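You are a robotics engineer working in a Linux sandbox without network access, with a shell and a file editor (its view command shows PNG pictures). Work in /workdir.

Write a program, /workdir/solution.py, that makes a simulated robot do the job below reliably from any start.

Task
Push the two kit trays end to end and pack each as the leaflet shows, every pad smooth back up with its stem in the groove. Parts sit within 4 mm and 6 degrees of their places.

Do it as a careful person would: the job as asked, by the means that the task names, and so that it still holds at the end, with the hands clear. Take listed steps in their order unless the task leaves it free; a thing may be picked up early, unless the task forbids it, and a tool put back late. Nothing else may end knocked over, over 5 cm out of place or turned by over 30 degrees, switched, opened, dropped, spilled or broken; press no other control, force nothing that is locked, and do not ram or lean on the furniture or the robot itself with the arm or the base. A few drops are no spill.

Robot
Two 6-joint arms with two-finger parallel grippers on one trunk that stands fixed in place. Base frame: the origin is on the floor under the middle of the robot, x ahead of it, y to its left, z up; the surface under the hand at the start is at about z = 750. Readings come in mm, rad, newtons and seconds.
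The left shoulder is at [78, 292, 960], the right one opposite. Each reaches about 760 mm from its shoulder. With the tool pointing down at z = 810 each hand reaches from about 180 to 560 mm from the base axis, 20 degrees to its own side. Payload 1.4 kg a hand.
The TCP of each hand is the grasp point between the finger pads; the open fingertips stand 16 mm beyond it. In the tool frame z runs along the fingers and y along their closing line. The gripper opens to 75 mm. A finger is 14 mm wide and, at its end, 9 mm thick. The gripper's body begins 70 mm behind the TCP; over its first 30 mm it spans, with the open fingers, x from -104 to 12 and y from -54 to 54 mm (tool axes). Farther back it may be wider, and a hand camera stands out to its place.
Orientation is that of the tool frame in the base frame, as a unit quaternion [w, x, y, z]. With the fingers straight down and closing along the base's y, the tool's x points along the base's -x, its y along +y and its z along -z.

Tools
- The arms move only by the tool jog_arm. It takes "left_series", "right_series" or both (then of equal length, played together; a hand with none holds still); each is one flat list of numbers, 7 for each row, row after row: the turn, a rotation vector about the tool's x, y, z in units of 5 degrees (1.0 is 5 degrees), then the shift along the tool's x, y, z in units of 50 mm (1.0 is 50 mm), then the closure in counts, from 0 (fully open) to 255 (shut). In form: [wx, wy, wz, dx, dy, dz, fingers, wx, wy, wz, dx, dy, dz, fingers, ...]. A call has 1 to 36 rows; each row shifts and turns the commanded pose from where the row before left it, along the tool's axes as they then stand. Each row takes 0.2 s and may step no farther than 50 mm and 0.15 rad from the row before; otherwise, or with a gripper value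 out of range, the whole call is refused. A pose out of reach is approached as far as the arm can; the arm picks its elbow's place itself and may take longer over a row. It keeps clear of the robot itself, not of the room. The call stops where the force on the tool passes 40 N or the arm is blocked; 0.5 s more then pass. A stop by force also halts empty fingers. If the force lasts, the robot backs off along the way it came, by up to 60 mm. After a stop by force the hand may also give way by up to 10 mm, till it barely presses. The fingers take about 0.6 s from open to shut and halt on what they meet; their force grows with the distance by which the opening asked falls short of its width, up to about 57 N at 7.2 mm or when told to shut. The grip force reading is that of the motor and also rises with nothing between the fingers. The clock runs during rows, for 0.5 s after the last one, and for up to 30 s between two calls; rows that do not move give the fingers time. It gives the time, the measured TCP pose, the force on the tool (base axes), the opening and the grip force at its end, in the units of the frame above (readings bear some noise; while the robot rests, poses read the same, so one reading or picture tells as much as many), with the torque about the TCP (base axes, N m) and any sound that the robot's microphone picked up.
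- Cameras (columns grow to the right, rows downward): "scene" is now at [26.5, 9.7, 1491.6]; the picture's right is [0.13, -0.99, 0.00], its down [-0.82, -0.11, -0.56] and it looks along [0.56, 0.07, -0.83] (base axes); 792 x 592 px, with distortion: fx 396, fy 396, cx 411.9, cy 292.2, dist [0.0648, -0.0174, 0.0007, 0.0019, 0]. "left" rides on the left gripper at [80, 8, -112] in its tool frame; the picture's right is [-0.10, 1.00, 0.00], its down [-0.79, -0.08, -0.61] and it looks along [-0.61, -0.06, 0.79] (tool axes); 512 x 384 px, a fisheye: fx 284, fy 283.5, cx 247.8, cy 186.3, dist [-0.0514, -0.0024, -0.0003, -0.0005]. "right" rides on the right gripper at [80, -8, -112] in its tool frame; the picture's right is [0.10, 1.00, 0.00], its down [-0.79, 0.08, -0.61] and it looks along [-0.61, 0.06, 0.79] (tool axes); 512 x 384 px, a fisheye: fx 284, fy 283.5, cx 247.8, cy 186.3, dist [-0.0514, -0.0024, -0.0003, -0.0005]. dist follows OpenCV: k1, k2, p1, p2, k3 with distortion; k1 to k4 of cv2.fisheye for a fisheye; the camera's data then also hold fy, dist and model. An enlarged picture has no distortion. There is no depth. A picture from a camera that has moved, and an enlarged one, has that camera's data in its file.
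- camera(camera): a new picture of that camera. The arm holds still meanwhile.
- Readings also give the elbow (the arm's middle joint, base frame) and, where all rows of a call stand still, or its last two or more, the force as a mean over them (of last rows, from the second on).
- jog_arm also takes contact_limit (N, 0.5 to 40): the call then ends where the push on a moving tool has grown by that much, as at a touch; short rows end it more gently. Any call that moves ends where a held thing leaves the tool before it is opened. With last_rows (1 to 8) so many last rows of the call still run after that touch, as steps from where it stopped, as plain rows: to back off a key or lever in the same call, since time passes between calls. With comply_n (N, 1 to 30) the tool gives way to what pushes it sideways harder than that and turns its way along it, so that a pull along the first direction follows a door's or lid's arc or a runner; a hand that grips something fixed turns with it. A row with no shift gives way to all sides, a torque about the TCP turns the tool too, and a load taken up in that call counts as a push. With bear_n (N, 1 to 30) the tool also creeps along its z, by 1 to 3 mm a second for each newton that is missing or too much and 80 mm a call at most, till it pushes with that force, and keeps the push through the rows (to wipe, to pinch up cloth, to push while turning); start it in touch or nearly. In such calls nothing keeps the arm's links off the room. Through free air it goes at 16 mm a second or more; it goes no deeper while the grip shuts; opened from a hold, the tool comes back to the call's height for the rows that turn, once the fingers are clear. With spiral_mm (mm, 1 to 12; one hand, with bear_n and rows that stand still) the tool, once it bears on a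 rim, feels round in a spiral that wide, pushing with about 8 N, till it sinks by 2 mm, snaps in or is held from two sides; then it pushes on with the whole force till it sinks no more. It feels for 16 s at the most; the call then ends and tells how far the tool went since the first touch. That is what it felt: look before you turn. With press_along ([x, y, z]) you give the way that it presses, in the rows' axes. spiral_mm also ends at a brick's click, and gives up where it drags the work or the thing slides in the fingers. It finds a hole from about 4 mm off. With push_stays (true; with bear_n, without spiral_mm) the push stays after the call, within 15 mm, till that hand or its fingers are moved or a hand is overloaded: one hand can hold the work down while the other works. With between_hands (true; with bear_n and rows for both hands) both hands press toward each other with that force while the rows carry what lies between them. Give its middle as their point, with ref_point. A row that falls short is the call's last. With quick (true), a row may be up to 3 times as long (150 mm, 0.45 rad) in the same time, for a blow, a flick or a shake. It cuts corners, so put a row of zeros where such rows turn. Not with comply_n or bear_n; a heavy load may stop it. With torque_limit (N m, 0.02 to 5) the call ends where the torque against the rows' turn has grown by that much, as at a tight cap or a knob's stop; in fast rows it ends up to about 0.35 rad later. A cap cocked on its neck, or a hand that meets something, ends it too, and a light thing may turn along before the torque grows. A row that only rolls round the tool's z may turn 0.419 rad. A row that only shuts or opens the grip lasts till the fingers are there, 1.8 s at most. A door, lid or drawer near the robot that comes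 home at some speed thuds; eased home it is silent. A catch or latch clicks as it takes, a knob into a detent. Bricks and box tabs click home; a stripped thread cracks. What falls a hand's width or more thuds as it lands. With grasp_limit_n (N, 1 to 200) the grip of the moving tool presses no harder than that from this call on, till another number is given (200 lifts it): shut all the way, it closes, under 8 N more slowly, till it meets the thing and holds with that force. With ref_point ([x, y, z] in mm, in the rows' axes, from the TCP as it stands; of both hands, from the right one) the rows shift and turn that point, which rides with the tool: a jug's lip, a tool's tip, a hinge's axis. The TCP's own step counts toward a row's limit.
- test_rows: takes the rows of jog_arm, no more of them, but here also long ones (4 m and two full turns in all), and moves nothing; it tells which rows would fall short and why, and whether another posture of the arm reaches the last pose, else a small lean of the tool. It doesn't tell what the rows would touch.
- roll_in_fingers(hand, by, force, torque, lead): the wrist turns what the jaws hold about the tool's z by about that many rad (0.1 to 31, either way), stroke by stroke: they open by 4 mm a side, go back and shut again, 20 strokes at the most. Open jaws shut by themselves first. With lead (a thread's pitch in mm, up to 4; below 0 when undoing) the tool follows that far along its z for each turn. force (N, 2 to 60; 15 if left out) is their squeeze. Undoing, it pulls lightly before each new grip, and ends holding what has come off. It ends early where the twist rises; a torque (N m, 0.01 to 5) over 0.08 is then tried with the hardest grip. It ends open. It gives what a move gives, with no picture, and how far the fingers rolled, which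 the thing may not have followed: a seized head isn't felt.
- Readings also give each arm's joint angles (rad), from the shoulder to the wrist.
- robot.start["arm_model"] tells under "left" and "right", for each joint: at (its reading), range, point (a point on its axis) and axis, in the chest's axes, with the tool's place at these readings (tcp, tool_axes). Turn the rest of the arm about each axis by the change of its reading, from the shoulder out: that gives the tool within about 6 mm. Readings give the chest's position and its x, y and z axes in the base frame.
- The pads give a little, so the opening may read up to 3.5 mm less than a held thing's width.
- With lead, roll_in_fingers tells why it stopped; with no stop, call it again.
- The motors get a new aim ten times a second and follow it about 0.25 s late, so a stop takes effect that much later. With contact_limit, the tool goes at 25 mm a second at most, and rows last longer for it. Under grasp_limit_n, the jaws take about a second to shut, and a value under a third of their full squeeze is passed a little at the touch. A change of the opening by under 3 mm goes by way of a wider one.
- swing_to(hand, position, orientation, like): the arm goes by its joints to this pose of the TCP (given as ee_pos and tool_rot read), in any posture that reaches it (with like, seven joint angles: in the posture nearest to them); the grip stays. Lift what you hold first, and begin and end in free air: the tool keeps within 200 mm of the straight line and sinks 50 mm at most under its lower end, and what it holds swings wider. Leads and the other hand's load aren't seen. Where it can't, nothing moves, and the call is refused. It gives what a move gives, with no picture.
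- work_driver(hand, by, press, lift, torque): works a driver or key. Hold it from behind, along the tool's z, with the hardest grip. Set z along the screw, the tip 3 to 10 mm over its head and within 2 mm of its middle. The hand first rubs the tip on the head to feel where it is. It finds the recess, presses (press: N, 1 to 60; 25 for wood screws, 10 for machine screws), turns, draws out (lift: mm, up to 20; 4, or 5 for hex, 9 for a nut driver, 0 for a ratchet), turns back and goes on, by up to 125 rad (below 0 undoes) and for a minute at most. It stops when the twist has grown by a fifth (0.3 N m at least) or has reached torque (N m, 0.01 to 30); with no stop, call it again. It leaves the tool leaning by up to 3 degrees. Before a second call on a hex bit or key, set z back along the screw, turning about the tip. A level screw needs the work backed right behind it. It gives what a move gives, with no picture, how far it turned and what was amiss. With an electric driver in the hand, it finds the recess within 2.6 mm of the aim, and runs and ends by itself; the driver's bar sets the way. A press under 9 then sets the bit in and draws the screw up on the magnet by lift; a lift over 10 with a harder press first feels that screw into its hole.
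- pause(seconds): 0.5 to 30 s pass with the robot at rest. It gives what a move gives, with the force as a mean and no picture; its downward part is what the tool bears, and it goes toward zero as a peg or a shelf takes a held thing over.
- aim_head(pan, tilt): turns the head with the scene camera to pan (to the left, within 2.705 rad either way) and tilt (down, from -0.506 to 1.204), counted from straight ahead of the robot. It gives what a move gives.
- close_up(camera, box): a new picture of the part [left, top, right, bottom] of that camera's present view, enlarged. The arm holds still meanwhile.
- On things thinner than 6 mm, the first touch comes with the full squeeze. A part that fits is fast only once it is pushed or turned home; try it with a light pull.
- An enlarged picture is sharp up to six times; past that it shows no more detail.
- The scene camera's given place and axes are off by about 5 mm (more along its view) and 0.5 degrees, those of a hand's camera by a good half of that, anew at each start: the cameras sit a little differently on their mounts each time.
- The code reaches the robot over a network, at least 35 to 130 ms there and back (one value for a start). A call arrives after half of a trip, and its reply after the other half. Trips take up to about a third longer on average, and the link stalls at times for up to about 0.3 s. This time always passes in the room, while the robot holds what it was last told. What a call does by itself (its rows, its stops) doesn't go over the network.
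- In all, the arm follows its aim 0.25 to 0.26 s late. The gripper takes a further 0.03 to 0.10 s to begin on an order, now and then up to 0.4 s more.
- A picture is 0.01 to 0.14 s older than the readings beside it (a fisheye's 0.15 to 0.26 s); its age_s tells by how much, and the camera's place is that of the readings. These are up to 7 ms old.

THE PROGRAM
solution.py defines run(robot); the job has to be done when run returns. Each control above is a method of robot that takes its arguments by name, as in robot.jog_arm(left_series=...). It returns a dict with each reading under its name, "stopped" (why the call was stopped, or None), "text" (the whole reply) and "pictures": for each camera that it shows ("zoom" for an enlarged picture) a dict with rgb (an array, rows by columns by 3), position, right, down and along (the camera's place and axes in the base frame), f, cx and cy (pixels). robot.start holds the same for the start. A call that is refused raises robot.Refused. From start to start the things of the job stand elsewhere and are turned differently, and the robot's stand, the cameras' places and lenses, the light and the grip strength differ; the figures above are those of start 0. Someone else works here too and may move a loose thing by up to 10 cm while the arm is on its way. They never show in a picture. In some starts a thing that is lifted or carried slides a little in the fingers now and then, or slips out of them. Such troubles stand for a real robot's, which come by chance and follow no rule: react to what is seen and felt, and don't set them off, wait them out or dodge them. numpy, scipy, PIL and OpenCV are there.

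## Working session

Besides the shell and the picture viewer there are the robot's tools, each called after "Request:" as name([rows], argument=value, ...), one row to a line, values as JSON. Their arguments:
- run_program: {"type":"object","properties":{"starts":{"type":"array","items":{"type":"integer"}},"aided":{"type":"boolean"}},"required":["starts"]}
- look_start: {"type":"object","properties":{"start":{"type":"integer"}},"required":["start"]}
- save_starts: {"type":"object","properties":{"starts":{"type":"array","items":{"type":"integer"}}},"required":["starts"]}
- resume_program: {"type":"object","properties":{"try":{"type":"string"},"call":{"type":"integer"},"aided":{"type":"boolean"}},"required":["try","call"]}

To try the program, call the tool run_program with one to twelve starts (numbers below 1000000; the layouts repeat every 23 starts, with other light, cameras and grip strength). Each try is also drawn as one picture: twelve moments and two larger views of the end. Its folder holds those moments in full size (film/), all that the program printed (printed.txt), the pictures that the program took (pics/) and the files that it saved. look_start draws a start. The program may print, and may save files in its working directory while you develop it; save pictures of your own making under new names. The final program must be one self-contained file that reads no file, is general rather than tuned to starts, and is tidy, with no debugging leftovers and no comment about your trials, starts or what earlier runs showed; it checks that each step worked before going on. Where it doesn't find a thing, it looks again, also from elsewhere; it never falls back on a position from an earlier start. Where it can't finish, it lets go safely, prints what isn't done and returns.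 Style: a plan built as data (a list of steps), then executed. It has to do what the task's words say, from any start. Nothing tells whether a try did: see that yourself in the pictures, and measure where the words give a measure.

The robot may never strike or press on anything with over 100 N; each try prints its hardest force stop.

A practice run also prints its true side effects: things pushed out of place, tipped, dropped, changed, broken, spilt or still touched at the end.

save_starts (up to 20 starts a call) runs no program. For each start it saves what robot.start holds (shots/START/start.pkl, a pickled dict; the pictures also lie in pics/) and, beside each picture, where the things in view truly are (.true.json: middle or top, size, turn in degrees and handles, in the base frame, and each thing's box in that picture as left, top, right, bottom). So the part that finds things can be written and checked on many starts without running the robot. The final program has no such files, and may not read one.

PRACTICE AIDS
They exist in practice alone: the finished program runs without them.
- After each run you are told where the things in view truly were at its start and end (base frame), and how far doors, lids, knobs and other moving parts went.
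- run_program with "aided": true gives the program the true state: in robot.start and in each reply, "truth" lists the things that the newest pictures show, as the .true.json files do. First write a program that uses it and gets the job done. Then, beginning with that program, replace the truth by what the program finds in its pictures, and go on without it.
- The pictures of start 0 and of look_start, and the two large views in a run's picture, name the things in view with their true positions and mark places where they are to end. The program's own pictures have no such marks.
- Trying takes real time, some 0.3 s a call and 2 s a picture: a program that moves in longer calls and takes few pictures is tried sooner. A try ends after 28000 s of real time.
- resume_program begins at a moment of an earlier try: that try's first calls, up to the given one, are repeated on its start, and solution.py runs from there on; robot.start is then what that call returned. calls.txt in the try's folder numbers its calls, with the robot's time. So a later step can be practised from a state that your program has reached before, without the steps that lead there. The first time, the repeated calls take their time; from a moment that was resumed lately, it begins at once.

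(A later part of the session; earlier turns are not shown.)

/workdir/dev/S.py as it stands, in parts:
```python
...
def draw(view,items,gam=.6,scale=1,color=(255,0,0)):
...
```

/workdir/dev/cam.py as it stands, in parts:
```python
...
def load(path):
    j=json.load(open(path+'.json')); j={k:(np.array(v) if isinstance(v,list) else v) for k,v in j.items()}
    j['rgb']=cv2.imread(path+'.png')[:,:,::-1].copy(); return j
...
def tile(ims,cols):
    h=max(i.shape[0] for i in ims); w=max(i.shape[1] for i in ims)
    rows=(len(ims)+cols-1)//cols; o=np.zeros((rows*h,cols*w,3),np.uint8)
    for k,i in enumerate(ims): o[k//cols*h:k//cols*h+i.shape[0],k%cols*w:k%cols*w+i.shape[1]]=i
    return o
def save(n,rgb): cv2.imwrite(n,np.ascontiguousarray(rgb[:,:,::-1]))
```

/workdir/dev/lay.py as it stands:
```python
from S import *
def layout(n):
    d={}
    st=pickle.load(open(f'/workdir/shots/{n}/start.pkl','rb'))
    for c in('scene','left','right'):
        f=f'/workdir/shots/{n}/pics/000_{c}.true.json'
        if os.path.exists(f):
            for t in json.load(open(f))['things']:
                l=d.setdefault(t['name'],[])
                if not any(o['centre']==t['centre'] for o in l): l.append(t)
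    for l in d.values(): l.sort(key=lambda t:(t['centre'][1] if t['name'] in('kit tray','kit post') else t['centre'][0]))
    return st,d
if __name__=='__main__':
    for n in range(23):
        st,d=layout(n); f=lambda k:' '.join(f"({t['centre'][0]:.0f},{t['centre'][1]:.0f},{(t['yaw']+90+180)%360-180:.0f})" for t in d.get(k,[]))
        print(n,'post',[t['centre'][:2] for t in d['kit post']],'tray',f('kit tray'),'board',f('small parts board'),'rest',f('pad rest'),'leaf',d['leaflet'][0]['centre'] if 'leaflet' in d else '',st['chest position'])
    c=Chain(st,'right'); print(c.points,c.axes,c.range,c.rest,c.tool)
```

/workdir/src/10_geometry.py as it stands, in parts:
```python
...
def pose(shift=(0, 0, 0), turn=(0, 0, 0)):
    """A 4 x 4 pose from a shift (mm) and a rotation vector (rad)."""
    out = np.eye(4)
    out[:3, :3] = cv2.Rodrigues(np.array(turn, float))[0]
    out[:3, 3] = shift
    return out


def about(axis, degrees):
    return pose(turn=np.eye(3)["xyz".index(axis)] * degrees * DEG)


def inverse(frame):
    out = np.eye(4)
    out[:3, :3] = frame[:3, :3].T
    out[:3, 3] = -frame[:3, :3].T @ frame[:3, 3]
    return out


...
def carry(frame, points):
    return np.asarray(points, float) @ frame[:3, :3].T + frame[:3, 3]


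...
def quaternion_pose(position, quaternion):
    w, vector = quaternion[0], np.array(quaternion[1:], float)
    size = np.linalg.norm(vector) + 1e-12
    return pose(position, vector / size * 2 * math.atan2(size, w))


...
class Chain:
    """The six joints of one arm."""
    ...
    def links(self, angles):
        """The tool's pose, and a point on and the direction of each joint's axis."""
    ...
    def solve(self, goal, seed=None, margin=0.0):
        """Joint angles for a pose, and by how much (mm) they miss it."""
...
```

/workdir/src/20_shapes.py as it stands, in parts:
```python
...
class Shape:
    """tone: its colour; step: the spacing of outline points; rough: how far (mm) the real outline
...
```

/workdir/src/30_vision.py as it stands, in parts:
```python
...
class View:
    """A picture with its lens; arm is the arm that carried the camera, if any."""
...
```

View /workdir/v/a.png

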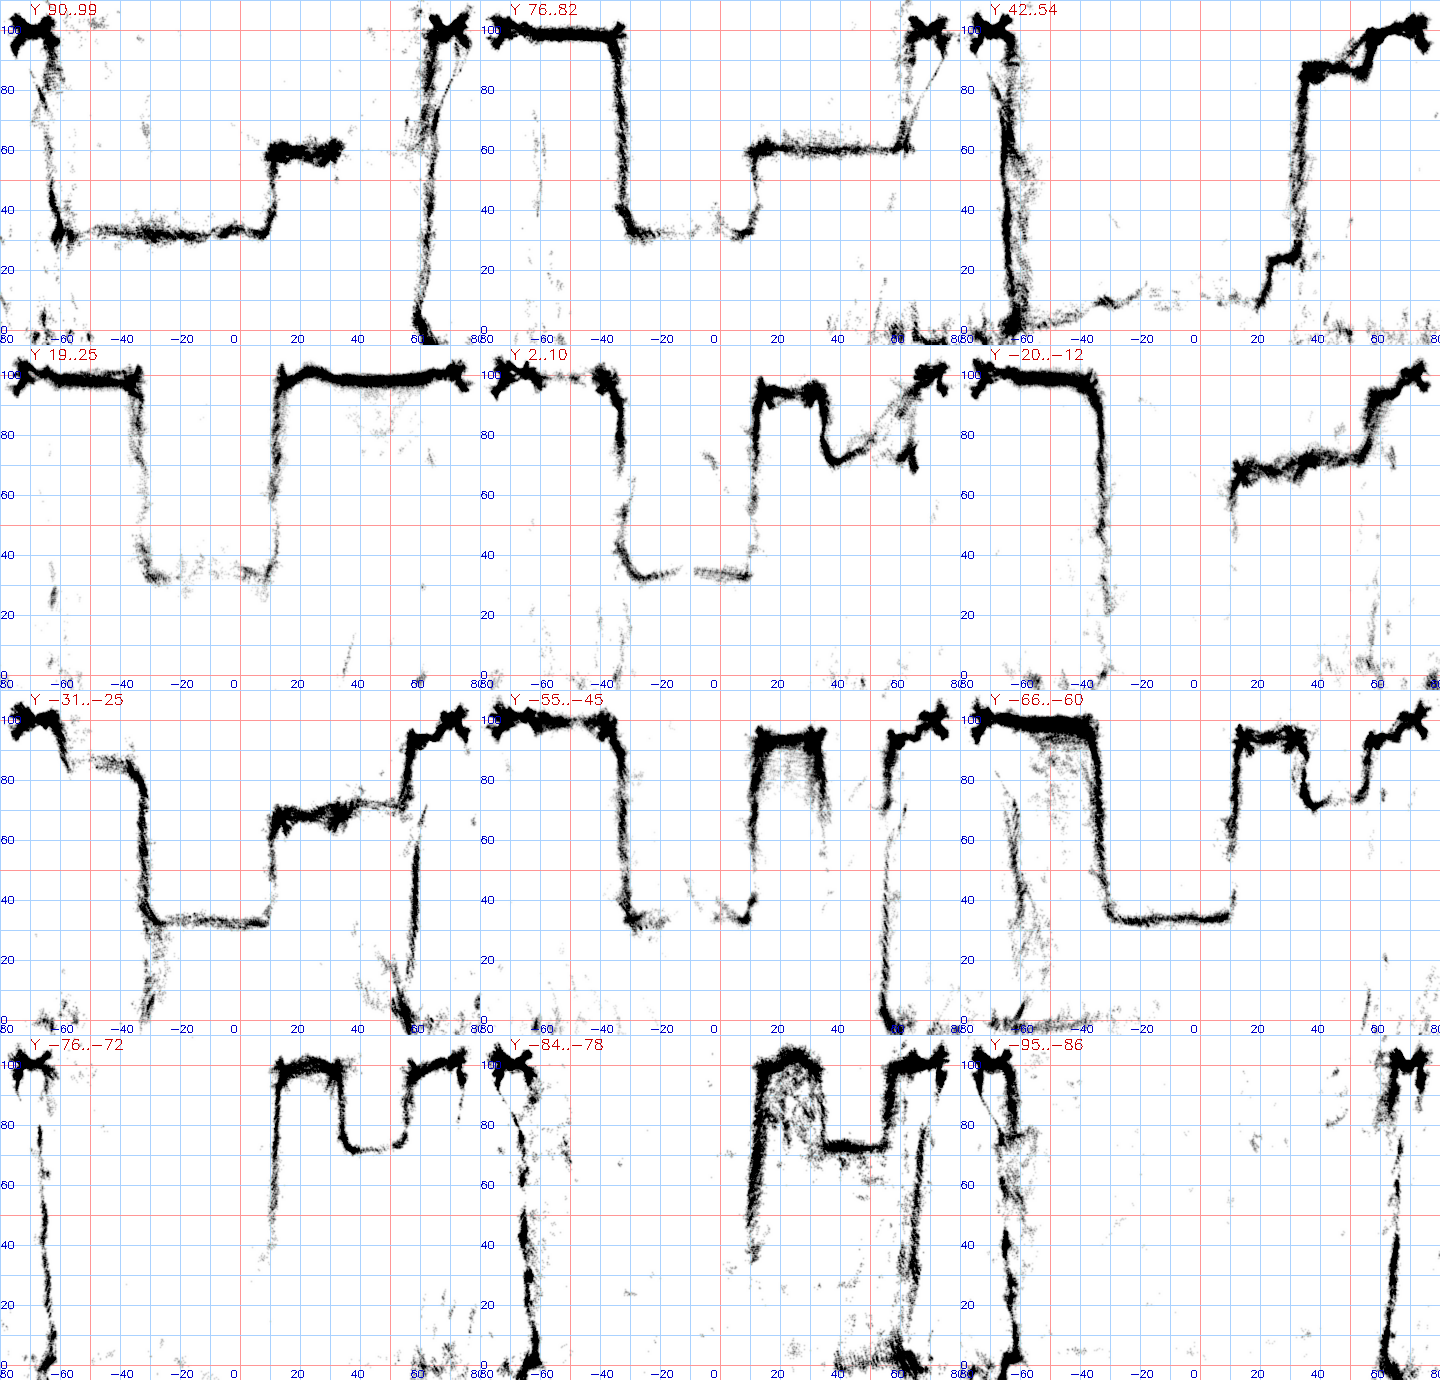

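View /workdir/v/b.png

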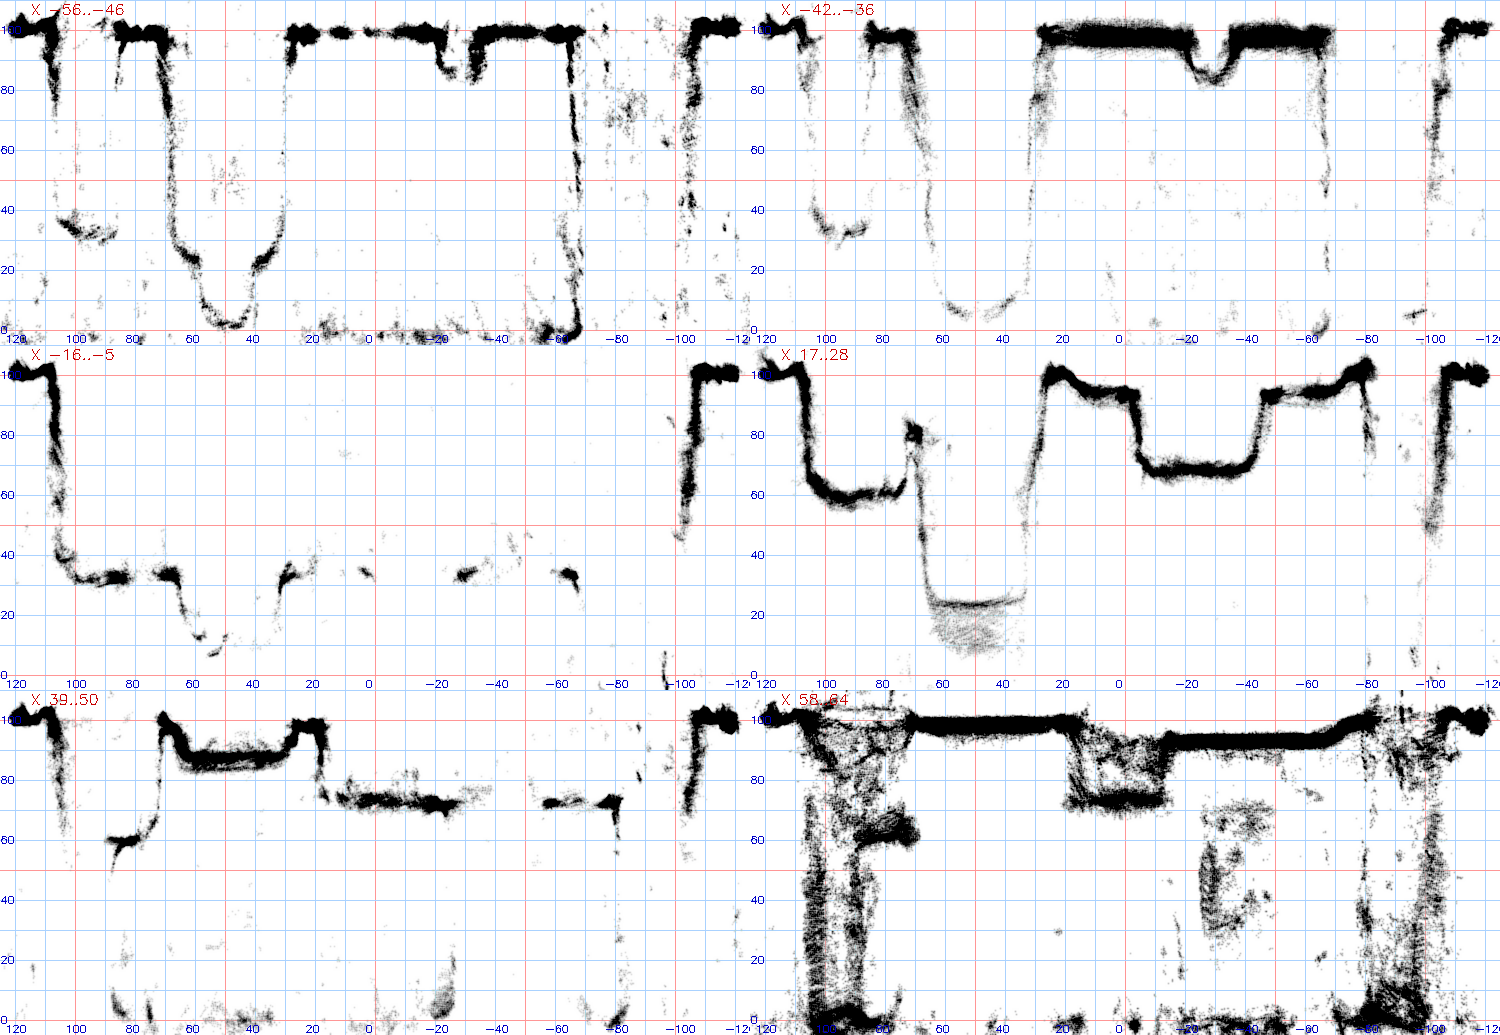

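View /workdir/v/c.png

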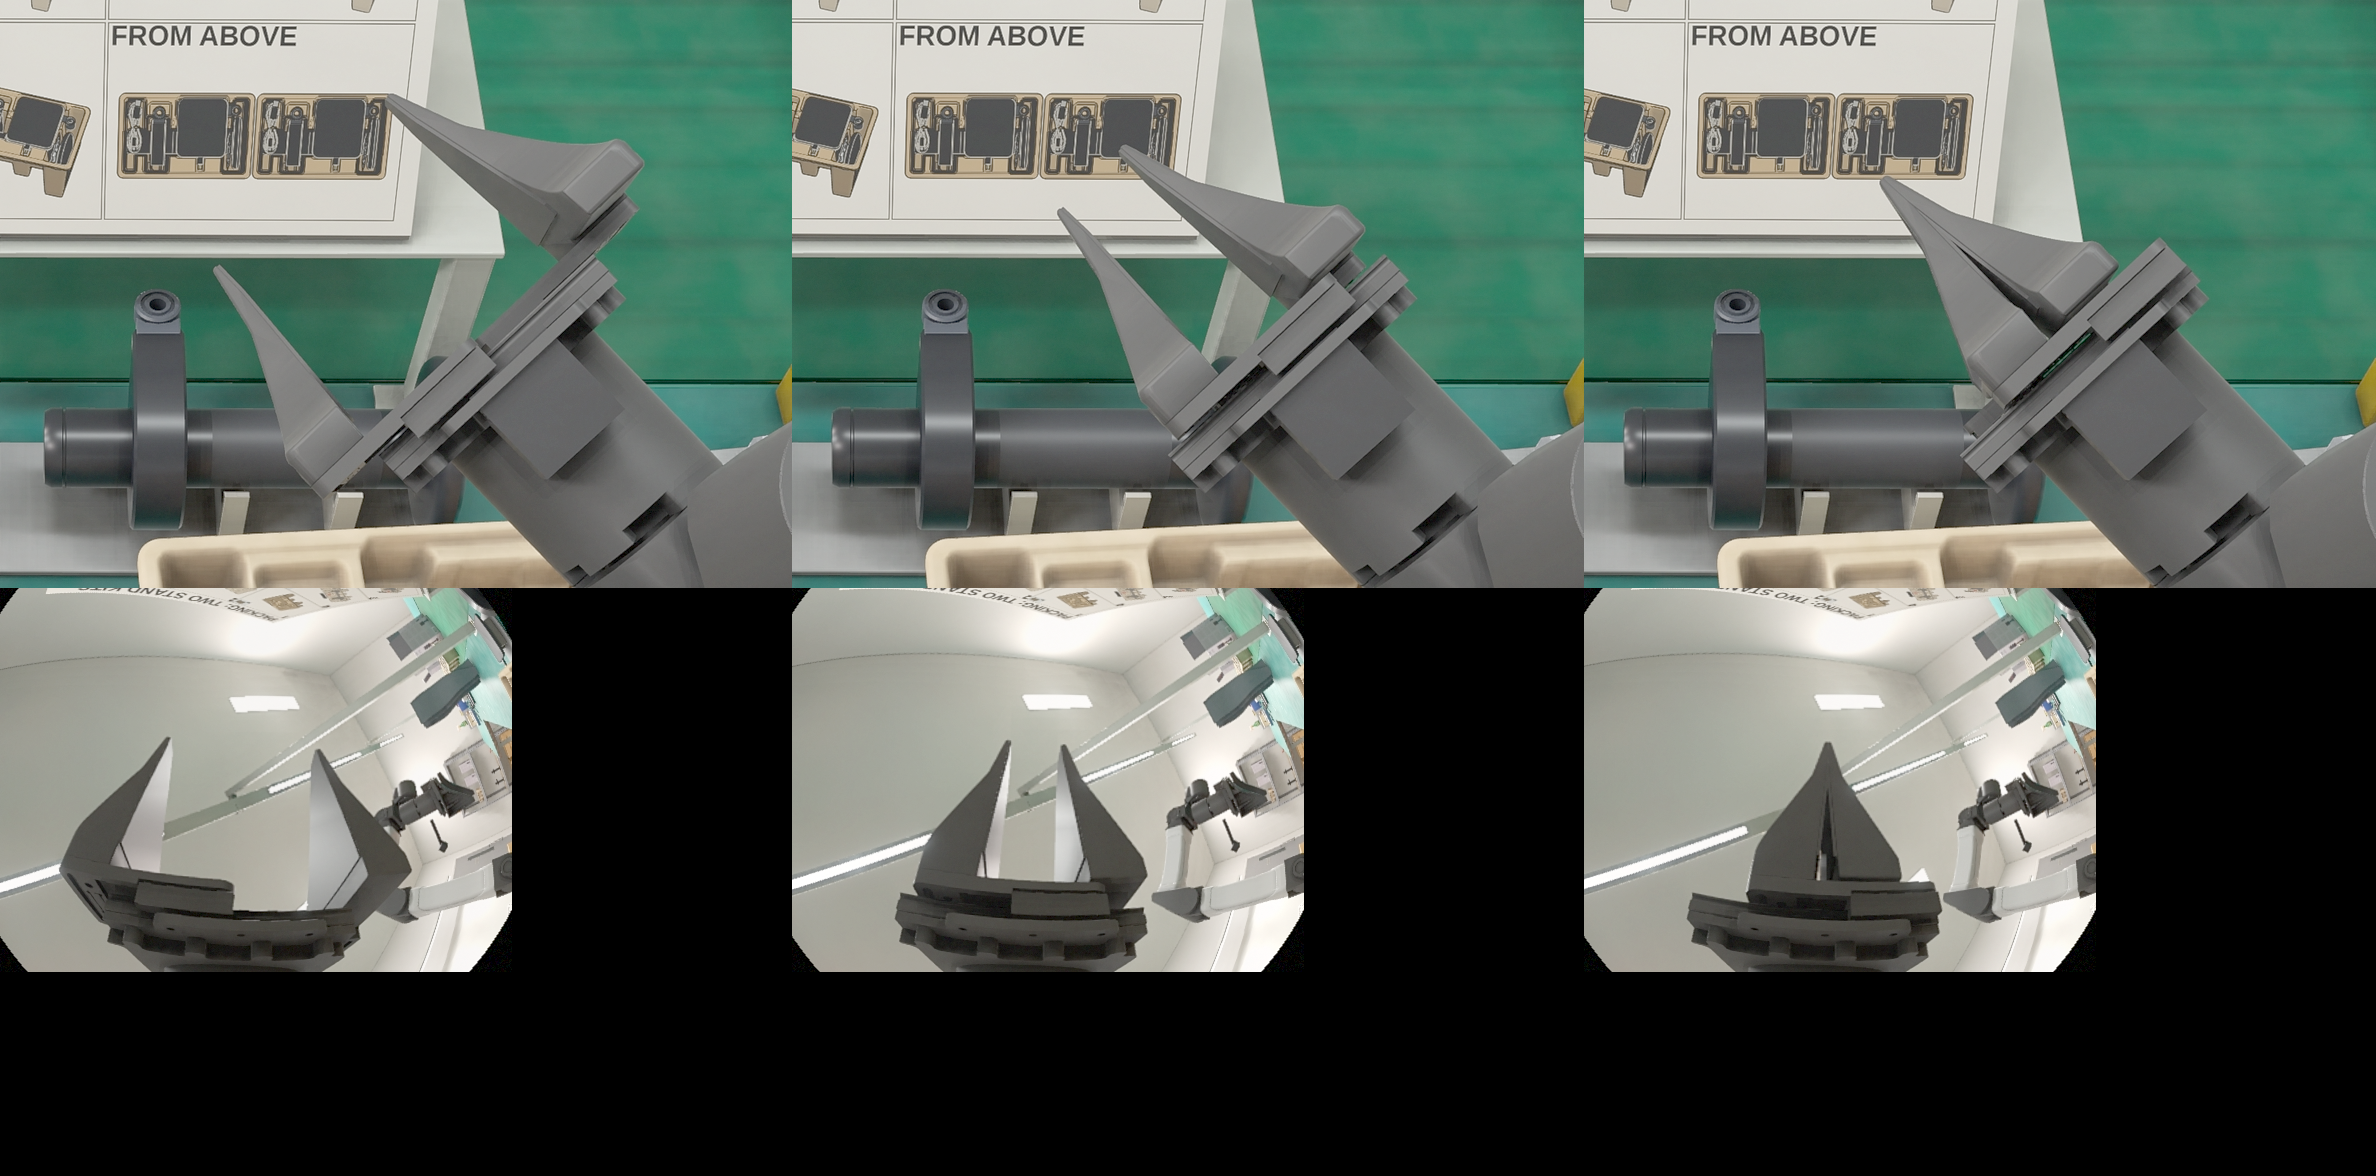

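```bash
cd /workdir/dev && cat > reach.py <<'E'
from lay import *
st,_=layout(0)
C={s:Chain(st,s) for s in('left','right')}
c=C['right']; tool,P,A=c.links(c.rest)
print(np.linalg.norm(P[2]-P[1]),np.linalg.norm(P[3]-P[2]),carry(inverse(tool),P), A@tool[:3,:3])
DOWN=about('y',180)
def spare(side,T):
    b=np.array([60,300 if side=='left' else -300,960.])
    W=carry(T,(-44,0,-166))-b; r=np.array([W[0],W[1],0])/np.hypot(W[0],W[1]); z=T[:3,2]
    d=(z@r)*r+np.array([0,0,z[2]]); d/=np.linalg.norm(d)
    J=W-74*d-20*r
    return 517-np.linalg.norm(J)
if __name__=='__main__':
  for name,side,p in (('hub y0 618','right',(611,0,830)),('hub -50','right',(611,-50,830)),('hub-150','right',(611,-150,830)),('hub 94','left',(611,94,830)),('hub 194','left',(611,194,830)),('disc -138','right',(611,-138,835)),('disc -189','right',(611,-189,835)),('hub 568 44','left',(561,44,830)),('hub 568 0','right',(561,0,830)),('hub 568 -100','right',(561,-100,830)),('hub 518 -50','right',(511,-50,830)),):
    print(name,[(t,round(spare(side,pose(p)@about('y',-t)@DOWN)),round(C[side].solve(pose(p)@about('y',-t)@DOWN)[1])) for t in (0,10,20,25,30,35,40,45,50)])
E
python reach.py
```

```text
264.0361338907991 252.22745687176888 [[ 337.24    1.29  -36.17]
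 [ 316.94    1.49  -76.92]
 [ 197.61    2.62 -312.45]
 [ -44.07    0.53 -240.29]
 [ -83.52   -0.28 -166.3 ]
 [ -44.06   -0.02 -130.98]] [[-0.01  0.01 -1.  ]
 [-0.01  1.    0.01]
 [-0.01  1.    0.01]
 [-0.01  1.    0.01]
 [ 1.    0.01 -0.  ]
 [ 0.   -0.    1.  ]]
hub y0 618 [(0, -139, 224), (10, -102, 222), (20, -65, 359), (25, -47, 329), (30, -28, 93), (35, -10, 66), (40, 8, 0), (45, 26, 0), (50, 42, 0)]
hub -50 [(0, -118, 269), (10, -81, 402), (20, -42, 315), (25, -23, 260), (30, -3, 109), (35, 16, 0), (40, 34, 0), (45, 52, 0), (50, 70, 0)]
hub-150 [(0, -87, 361), (10, -47, 308), (20, -7, 16), (25, 14, 0), (30, 34, 0), (35, 55, 0), (40, 74, 0), (45, 93, 0), (50, 112, 0)]
hub 94 [(0, -102, 260), (10, -64, 361), (20, -25, 240), (25, -5, 109), (30, 15, 0), (35, 35, 0), (40, 54, 0), (45, 73, 0), (50, 90, 0)]
hub 194 [(0, -78, 160), (10, -38, 74), (20, 4, 0), (25, 25, 0), (30, 46, 0), (35, 66, 0), (40, 86, 0), (45, 106, 0), (50, 124, 0)]
disc -138 [(0, -91, 224), (10, -51, 126), (20, -11, 178), (25, 9, 0), (30, 30, 0), (35, 50, 0), (40, 70, 0), (45, 89, 0), (50, 107, 0)]
disc -189 [(0, -79, 318), (10, -40, 104), (20, 2, 0), (25, 23, 0), (30, 43, 0), (35, 64, 0), (40, 84, 0), (45, 104, 0), (50, 122, 0)]
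hub 568 44 [(0, -75, 99), (10, -39, 266), (20, -1, 77), (25, 18, 0), (30, 36, 0), (35, 55, 0), (40, 73, 0), (45, 91, 0), (50, 108, 0)]
hub 568 0 [(0, -95, 367), (10, -60, 135), (20, -24, 176), (25, -5, 107), (30, 13, 0), (35, 31, 0), (40, 48, 0), (45, 65, 0), (50, 82, 0)]
hub 568 -100 [(0, -54, 154), (10, -16, 143), (20, 23, 0), (25, 43, 0), (30, 62, 0), (35, 82, 0), (40, 101, 0), (45, 119, 0), (50, 137, 0)]
hub 518 -50 [(0, -29, 221), (10, 7, 0), (20, 44, 0), (25, 62, 0), (30, 81, 0), (35, 99, 0), (40, 117, 0), (45, 134, 0), (50, 151, 0)]
```

```bash
cd /workdir/dev && cat bundle.py f_post.py t1.py; cat ../runs/008_start15/calls.txt | tail -30 | cut -c1-150
```

```text
from S import *
def outline_idx(shape,relative,step):
    eye=inverse(relative)[:3,3]; out=[]
    for index,solid in enumerate(shape.solids[:shape.drawn]):
        seen=carry(relative,solid); axis=seen.mean(0)/np.linalg.norm(seen.mean(0)); across=np.cross((0,1,0),axis)
        plane=seen@np.array([across,np.cross(axis,across)]).T/np.maximum(seen@axis,1)[:,None]
        ids=cv2.convexHull((plane*1000).astype('f4'),returnPoints=False)[:,0]; corners=solid[ids]
        sides=np.roll(corners,-1,0)-corners; ends=np.r_[0,np.cumsum(np.linalg.norm(sides,axis=1))]
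        along=np.arange(step/2,ends[-1],step); side=np.searchsorted(ends,along)-1; fr=(along-ends[side])/np.diff(ends)[side]
        point=corners[side]+sides[side]*fr[:,None]; free=np.ones(len(point),bool)
        for other,planes in enumerate(shape.planes):
            if other!=index: free&=np.isinf(crossing(planes,eye,point-eye,.4))
        base=sum(len(s) for s in shape.solids[:index])
        out.append(np.c_[ids[side]+base,np.roll(ids,-1)[side]+base,fr][free])
    o=np.vstack(out); return o[:,0].astype(int),o[:,1].astype(int),o[:,2:]
def bundle(build,P,obs,tone,reaches=(10,8,6,5,4,3,3,3),prior=3,fixed=(),poseprior=sigmas(8,3),step=1.5,mask=None,ps={}):
    names=[n for n in P if n not in fixed]; P0=dict(P); P=dict(P); rel0=[o[1].copy() for o in obs]; rel=[r.copy() for r in rel0]
    n=len(names)
    for reach in reaches:
        shape=Shape(build(**P),tone); V=shape.points
        dV=[(np.vstack(build(**{**P,k:P[k]+.01}))-V)/.01 for k in names]
        rows=[];gaps=[];cons=[];stats=[]
        for m,o in enumerate(obs):
            v=o[0]; i,j,fr=outline_idx(shape,rel[m],step); pts=V[i]*(1-fr)+V[j]*fr; seen=carry(rel[m],pts); px=v.pixels(seen)
            ok=v.shows(px)
            for other,place in (o[2] if len(o)>2 else []):
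                back=inverse(place)
                for planes in other.blockers: ok&=np.isinf(crossing(planes,back[:3,3],seen@back[:3,:3].T,2))
            if mask: ok&=mask(v,px,pts)
            i,j,fr,pts,seen,px=[a[ok] for a in(i,j,fr,pts,seen,px)]
            slope=np.stack([v.pixels(seen+a*.01)-px for a in rel[m][:3,:3].T],2)/.01
            al=np.einsum('nij,nj->ni',slope,V[j]-V[i]); nor=al[:,::-1]*(1,-1)/(np.linalg.norm(al,axis=1,keepdims=True)+1e-9)
            G=np.einsum('ni,nij->nj',nor,slope); gap,con=nearest_edge(v.tone(tone),px,nor,reach)
            R=np.zeros((len(pts),n+6*len(obs)))
            for k in range(n): R[:,k]=(G*(dV[k][i]*(1-fr)+dV[k][j]*fr)).sum(1)
            R[:,n+6*m:n+6*m+6]=np.c_[G,np.cross(pts,G)]; rows.append(R);gaps.append(gap);cons.append(con)
            stats.append(f'{np.median(np.abs(gap)):.2f}/{(np.abs(gap)<1).mean():.2f}')
        R=np.vstack(rows);g=np.concatenate(gaps);c=np.concatenate(cons)
        Li=np.r_[[1/ps.get(k,prior)**2 for k in names],np.tile(1/poseprior**2,len(obs))]
        x0=np.r_[[P[k]-P0[k] for k in names],np.concatenate([to_six(inverse(a)@b) for a,b in zip(rel0,rel)])]; x=np.zeros(len(Li))
        for it in range(5):
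            e=g-R@x; w=np.clip(c/.08,0,1)**2/(1+(e/max(.5,reach/4))**2)**2*.3/max(.5,reach/4)**2
            H=R.T@(R*w[:,None])+np.diag(Li); x=np.linalg.solve(H,R.T@(w*g)-Li*x0)
        for k,d in zip(names,x): P[k]+=d
        rel=[r@from_six(x[n+6*m:n+6*m+6]) for m,r in enumerate(rel)]
    sd=np.sqrt(np.diag(np.linalg.inv(H)))
    print(*stats); print(', '.join(f'{k}={P[k]:.1f}(±{s:.1f})' for k,s in zip(names,sd)))
    return P,rel,Shape(build(**P),tone)
def show(obs,rel,shape,name='a',cols=3,size=512):
    save(f'/workdir/v/{name}.png',tile([cv2.resize(draw(o[0],[(shape,r)]),(size,size*o[0].size[1]//o[0].size[0]),interpolation=cv2.INTER_AREA) for o,r in zip(obs,rel)],cols))
from bundle import *
views,T=pickle.load(open('t1.pkl','rb'))
def build(R,d0,d1,rd,rs,re,hub,b0,b1,tx,tz,ux,uz,ex,ey,ez0,ez1,er,hx,hz):
    return [axle([(-99.5,R-rd),(-99.5+rd*.3,R-rd*.3),(d0,R),(d1-rd,R),(d1-rd*.3,R-rd*.3),(d1,R-rd)]),axle([(-90,rs),(96,rs),(98.5,rs-1),(99.5,rs-re)]),
      np.vstack([axle([(b0,hub),(b1,hub)])+(hx,0,hz),prism([(tx,tz),(ux,uz)],(b0,b1))]),peg((ex,ey),er,ez0,ez1),block((tx-4,ex),(ey-er,ey+er),(ez0,ez1-2))]
P=dict(R=46,d0=-94.5,d1=-86.5,rd=5,rs=19.5,re=3,hub=40,b0=33.5,b1=56.5,tx=38,tz=46,ux=42,uz=30,ex=51.5,ey=45,ez0=38,ez1=50,er=10.5,hx=0,hz=0)
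obs=[]
for k,n in((39,'postR'),(43,'postR'),(48,'postR'),(52,'postR'),(62,'postL'),(71,'postL'),(75,'postL'),(80,'postL'),(7,'postR'),(8,'postL')):
    v=View(load(views[k][0])); inv=inverse(views[k][1])
    if k==62: n='postR'
    others=[(POST,inv@T['postL' if n=='postR' else 'postR'])]
    sh=Shape(build(**P),'dark',step=3,rough=.8)
    f=register(v,sh,inv@T[n],np.diag(sigmas(3,1.5)**2),others); print(k,f[3],f[4])
    obs.append((v,f[0],others))
P,rel,sh=bundle(build,P,obs,'dark',fixed=('R',),reaches=(14,14,12,10,8,6,5,4,3,3,3),prior=5)
P,rel,sh=bundle(build,P,[(o[0],r,o[2]) for o,r in zip(obs,rel)],'dark',fixed=('R',),reaches=(8,6,5,4,3,3,3),prior=5)
pickle.dump((P,[(o[0].rgb.shape,r) for o,r in zip(obs,rel)]),open('post.pkl','wb'))
show(obs[:9],rel,sh)
from S import *
run='/workdir/runs/008_start15'
start=pickle.load(open(run+'/start.pkl','rb')); L=pickle.load(open(run+'/log.pkl','rb'))
arms={s:Stub(start,s,load(f'{run}/pics/000_{s}')) for s in('left','right')}
for a in arms.values(): print(a.mount)
w=World()
for a in arms.values(): w.add_arm(a)
T={}
def put(n,sh,f,sp): T[n]=Thing(n,sh); w.put(T[n],f,sp)
sp=sigmas((.5,.5,.3),(.1,.1,.4))
put('trayR',TRAY,flat(360,-159,750,4),sp); put('trayL',TRAY,flat(338,180,750,0),sp)
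put('board',BOARD,flat(400,-402,750,7),sp)
put('link0',LINK,flat(281,-416,756,9),sp); put('link1',LINK,flat(328,-410,756,6),sp)
put('cab0',CABLE,flat(378,-405,756,-85),sigmas((2,2,.3),(1,1,2))); put('cab1',CABLE,flat(434,-398,756,-82),sigmas((2,2,.3),(1,1,2)))
put('pad0',PAD,flat(330,424,784,7)@pose((11.5,0,0)),sp); put('pad1',PAD,flat(474,436,784,2)@pose((11.5,0,0)),sp)
put('postR',POST,flat(510.5,-96,802,0),sigmas((2,.5,2),(.5,3,.5))); put('postL',POST,flat(510.5,149,802,0),sigmas((2,.5,2),(.5,3,.5)))
views={}
for f in sorted(glob.glob(run+'/pics/*.json')):
    if 'true' in f: continue
    k=int(os.path.basename(f)[:3])
    if k>110: break
    p=load(f[:-5]); arm=None
    if k==0:
        if 'scene' not in f: continue
    else:
        n,kw,r=L[k-2] if k>=2 else None
        j=[i for i,(n,kw,r) in enumerate(L) if any(abs(q['cx']-p['cx'])<.01 and np.allclose(q['position'],p['position']) for q in r.get('pictures',{}).values())][0]
        cam=L[j][1]['camera']
        if cam!='scene':
            arm=arms[cam]; old=arm.angles
            arm.read([r for n,kw,r in L[:j] if 'left_ee_pos' in r][-1]); w.fade(arm,np.linalg.norm(arm.chain.forward(old)[:3,3]-arm.chain.forward(arm.angles)[:3,3]))
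    v=View(p,arm); out=[]
    t0=time.time()
    for t in w.things:
        rel=w.relative(v,t)
        if carry(rel,t.shape.middle)[2]<20 or v.shows(v.pixels(carry(rel,t.shape.points))).mean()<.3: continue
        fit=w.match(v,t)
        if fit is None: continue
        ok=fit[3]>.5 and fit[4]>t.shape.length
        out.append(f'{t.name}:{fit[3]:.2f}/{fit[4]:.0f}{"" if ok else "x"}')
        if ok and not t.name.startswith('cab'): w.learn(v,t,*fit[:3])
    print(k,f'{time.time()-t0:.1f}s',*out)
    views[k]=(f[:-5],w.eye(v),drawworld(w,v))
for t in w.things: print(t.name,to_six(w.place(t))/sigmas(1,1))
for k in w.blocks:
    if isinstance(k,tuple): print(k[0].side,k[1],w.value(k)/(DEG if k[1] in('joints','sag') else sigmas(1,1)))
print(w.value('scene')/sigmas(1,1))
pickle.dump(({k:v[:2] for k,v in views.items()},{t.name:w.place(t) for t in w.things}),open('/workdir/dev/t1.pkl','wb'))
ims=[cv2.resize(v[2],(400,400*v[2].shape[0]//v[2].shape[1]),interpolation=cv2.INTER_AREA) for k,v in views.items() if k in(13,14,20,22,27,29,38,39,43,52,62,71,75,89,94,100)]
save('/workdir/v/a.png',tile(ims,4))
86 86.7 s close_up
87 86.8 s close_up
88 89.8 s jog_arm
89 90.8 s pause
90 90.9 s camera
91 91.0 s close_up
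92 91.0 s close_up
93 95.0 s jog_arm
94 96.8 s jog_arm
95 100.4 s jog_arm
96 107.0 s jog_arm
97 108.5 s jog_arm
98 108.6 s close_up
99 108.7 s camera
100 110.6 s jog_arm
101 110.7 s close_up
102 110.8 s camera
103 112.6 s jog_arm
104 112.6 s close_up
105 112.7 s camera
106 116.8 s jog_arm
107 118.9 s jog_arm
108 119.0 s close_up
109 119.1 s camera
110 121.0 s jog_arm
111 121.1 s close_up
112 121.2 s camera
113 123.0 s jog_arm
114 123.0 s close_up
115 123.1 s camera
```

```bash
cd /workdir/dev && python -c "
from S import *
ims=[load(f'/workdir/runs/008_start15/pics/{n}')['rgb'] for n in ('127_zoom','133_zoom')]
ims+=[load('/workdir/shots/0/pics/000_right')['rgb'],load('/workdir/shots/3/pics/000_left')['rgb']]
save('/workdir/v/c.png',tile([(255*(i/255.)**.55).astype('u1') for i in ims],2))
st=pickle.load(open('/workdir/shots/0/start.pkl','rb'))
print({k:v for k,v in st.items() if k not in('pictures','text','arm_model')}); print({k:v for k,v in st['pictures']['right'].items() if k!='rgb'})
"; ls ../runs/008_start15/film ../runs/008_start15
```

```text
{'stopped': None, 'time_s': 0.0, 'left_ee_pos': [272.7, 191.9, 1021.7], 'left_tool_rot': [-0.001, 0.0, 1.0, -0.003], 'left_force': [0.1, 0.3, 0.1], 'left_ft_torque': [0.03, 0.02, 0.0], 'left_finger_gap': 74.8, 'left_grasp_force': 0.1, 'left_joint angles': [0.393, 0.033, 0.0, 1.627, 1.48, 1.564, 0.393], 'left_elbow': [84.0, 289.5, 1221.1], 'right_ee_pos': [397.7, -300.7, 885.4], 'right_tool_rot': [0.004, -0.001, 1.0, 0.003], 'right_force': [-0.7, -0.3, -0.3], 'right_ft_torque': [0.0, 0.01, -0.01], 'right_finger_gap': 75.1, 'right_grasp_force': 0.1, 'right_joint angles': [-0.005, 0.461, 0.0, 1.632, 1.04, 1.562, -0.007], 'right_elbow': [200.3, -301.2, 1197.3], 'chest position': [0.0, -0.1, 960.1], 'chest axes': [[1.0, 0.0, 0.0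], [0.0, 1.0, 0.0], [0.0, 0.0, 1.0]], 'head pan, tilt': [0.133, 0.976]}
{'position': array([ 315.3, -309.2,  996.5]), 'right': array([-0.1 ,  0.99,  0.01]), 'down': array([0.78, 0.07, 0.62]), 'along': array([ 0.62,  0.07, -0.79]), 'f': 284.0, 'cx': 247.8, 'cy': 186.3, 'fy': 283.5, 'dist': array([-0.05, -0.  , -0.  , -0.  ]), 'model': 'fisheye', 'age_s': 0.235}
../runs/008_start15:
calls.txt
film
film.png
log.pkl
pics
printed.txt
solution.py
start.pkl

../runs/008_start15/film:
00_0s.png
01_12s.png
02_25s.png
03_31s.png
04_44s.png
05_55s.png
06_67s.png
07_79s.png
08_91s.png
09_97s.png
10_113s.png
11_123s.png
```

View /workdir/v/c.png

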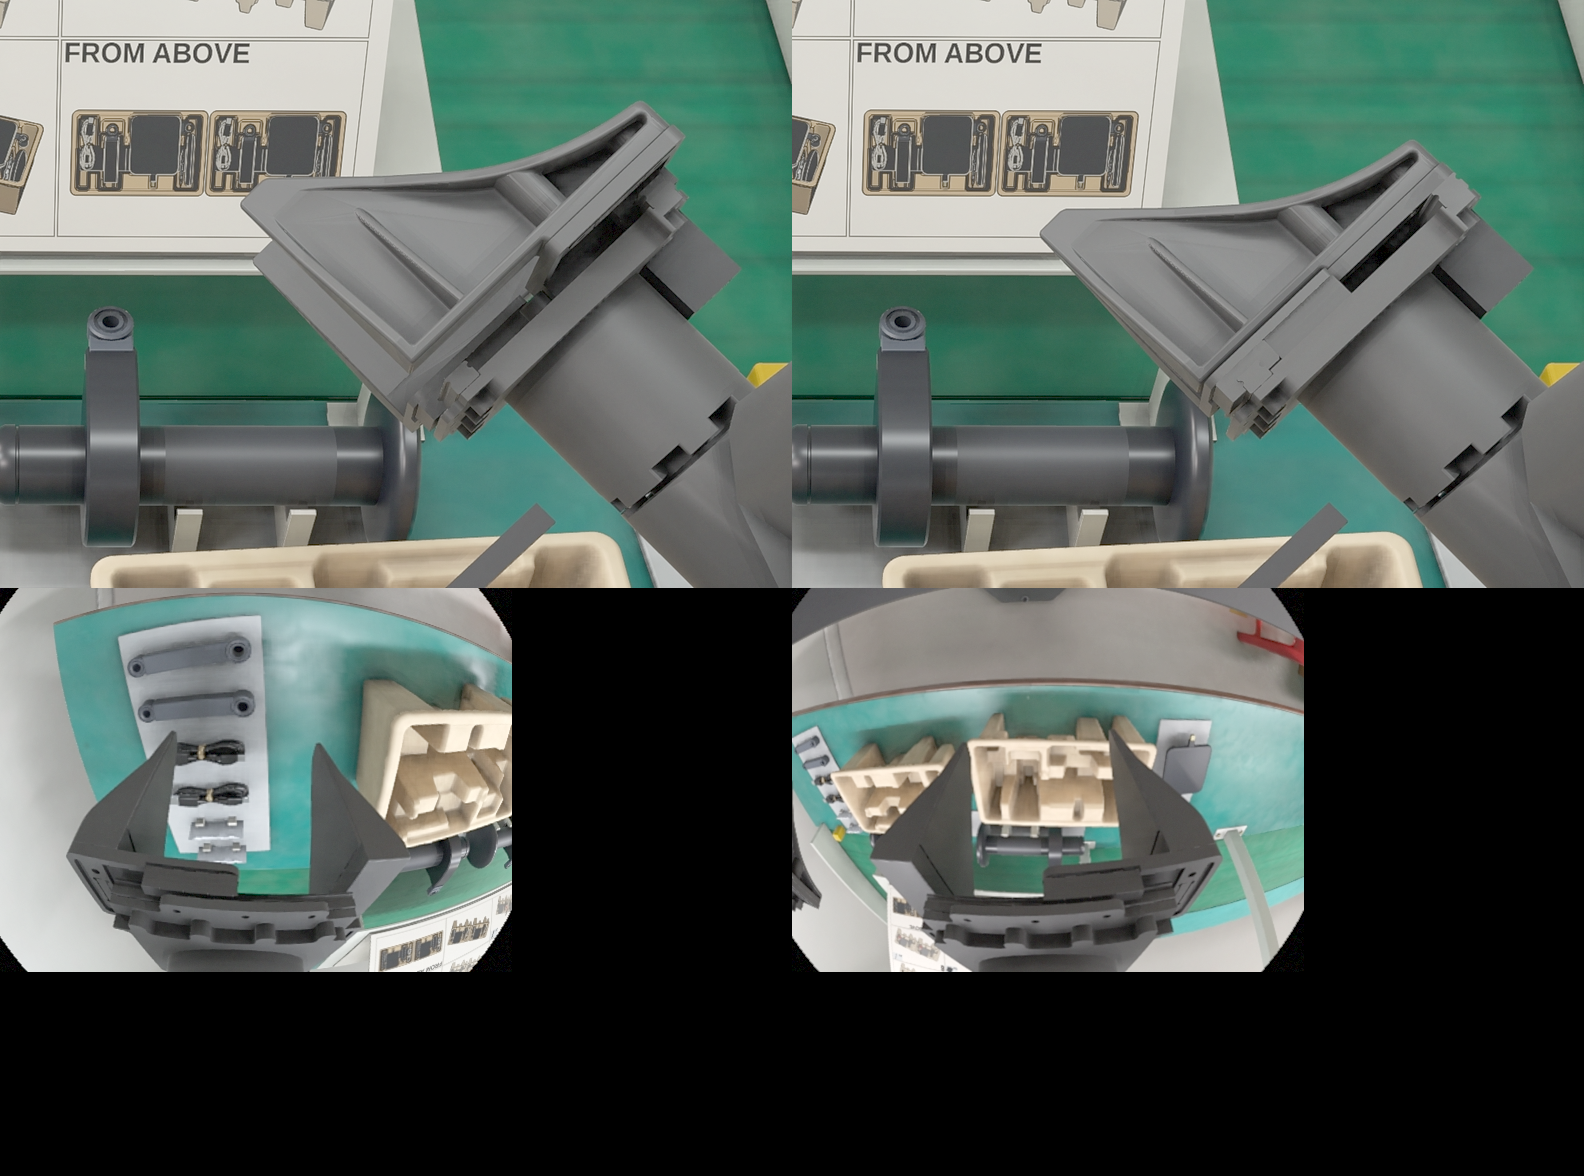

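```bash
cd /workdir/dev && cat ../runs/008_start15/pics/127_zoom.json ../runs/008_start15/pics/128_right.json; cat > f_fing.py <<'E'
from bundle import *
# levels z: x+ (straight), x- (slope), thickness, inner relief
Z=(16,11,0,-20,-38,-56)
def finger(P,gap,sign):
    lv=[]
    for k,z in enumerate(Z):
        z=z+(P['dz'] if k==0 else 0)
        xi,xo,xm,t,y0,tm=P[f'xi{k}'],P[f'xo{k}'],P[f'xm{k}'],P[f't{k}'],P[f'y{k}'],P[f'tm{k}']
        lv.append([(xi,sign*(gap/2+y0),z),(xo,sign*(gap/2+t),z),(xm,sign*(gap/2+P[f'ym{k}']),z),(xm,sign*(gap/2+tm),z)])
    return [np.array(a+b,float) for a,b in zip(lv,lv[1:])]
P={'dz':0}
for k,(xi,xm,t) in enumerate(zip((1,1.5,2,3,4,5),(-11,-16,-23,-38,-56,-95),(2.5,3.5,5.5,12,19,26))):
    P.update({f'xi{k}':xi,f'xo{k}':xi,f'xm{k}':xm,f't{k}':t,f'y{k}':0,f'ym{k}':0,f'tm{k}':t})
if __name__=='__main__':
    run='/workdir/runs/008_start15'
    start=pickle.load(open(run+'/start.pkl','rb')); L=pickle.load(open(run+'/log.pkl','rb'))
    ims=[]
    for n in (0,3,5,7):
      st=pickle.load(open(f'/workdir/shots/{n}/start.pkl','rb'))
      for s in ('left','right'):
        v=View(st['pictures'][s]); rel=inverse(v.given)@quaternion_pose(st[s+'_ee_pos'],st[s+'_tool_rot']); g=st[s+'_finger_gap']
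        sh=Shape(finger(P,g,1)+finger(P,g,-1),'dark',step=1.5)
        ims.append(draw(v,[(sh,rel)],scale=1.5)[150:480,60:680])
    save('/workdir/v/a.png',tile(ims,2))
E
python f_fing.py
```

```text
{"position": [21.3, -0.3, 1485.4], "right": [-0.0041, -1.0, 0.0], "down": [-0.874, 0.0035, -0.4858], "along": [0.4858, -0.002, -0.874], "f": 1706.2, "cx": -5.9, "cy": 670.6, "age_s": 0.097}{"position": [314.1, -119.0, 971.9], "right": [-0.5434, 0.2937, 0.7864], "down": [-0.0612, -0.9482, 0.3119], "along": [0.8372, 0.1214, 0.5332], "f": 284.0, "cx": 247.8, "cy": 186.3, "fy": 283.5, "dist": [-0.0514, -0.0024, -0.0003, -0.0005], "model": "fisheye", "age_s": 0.255}
```

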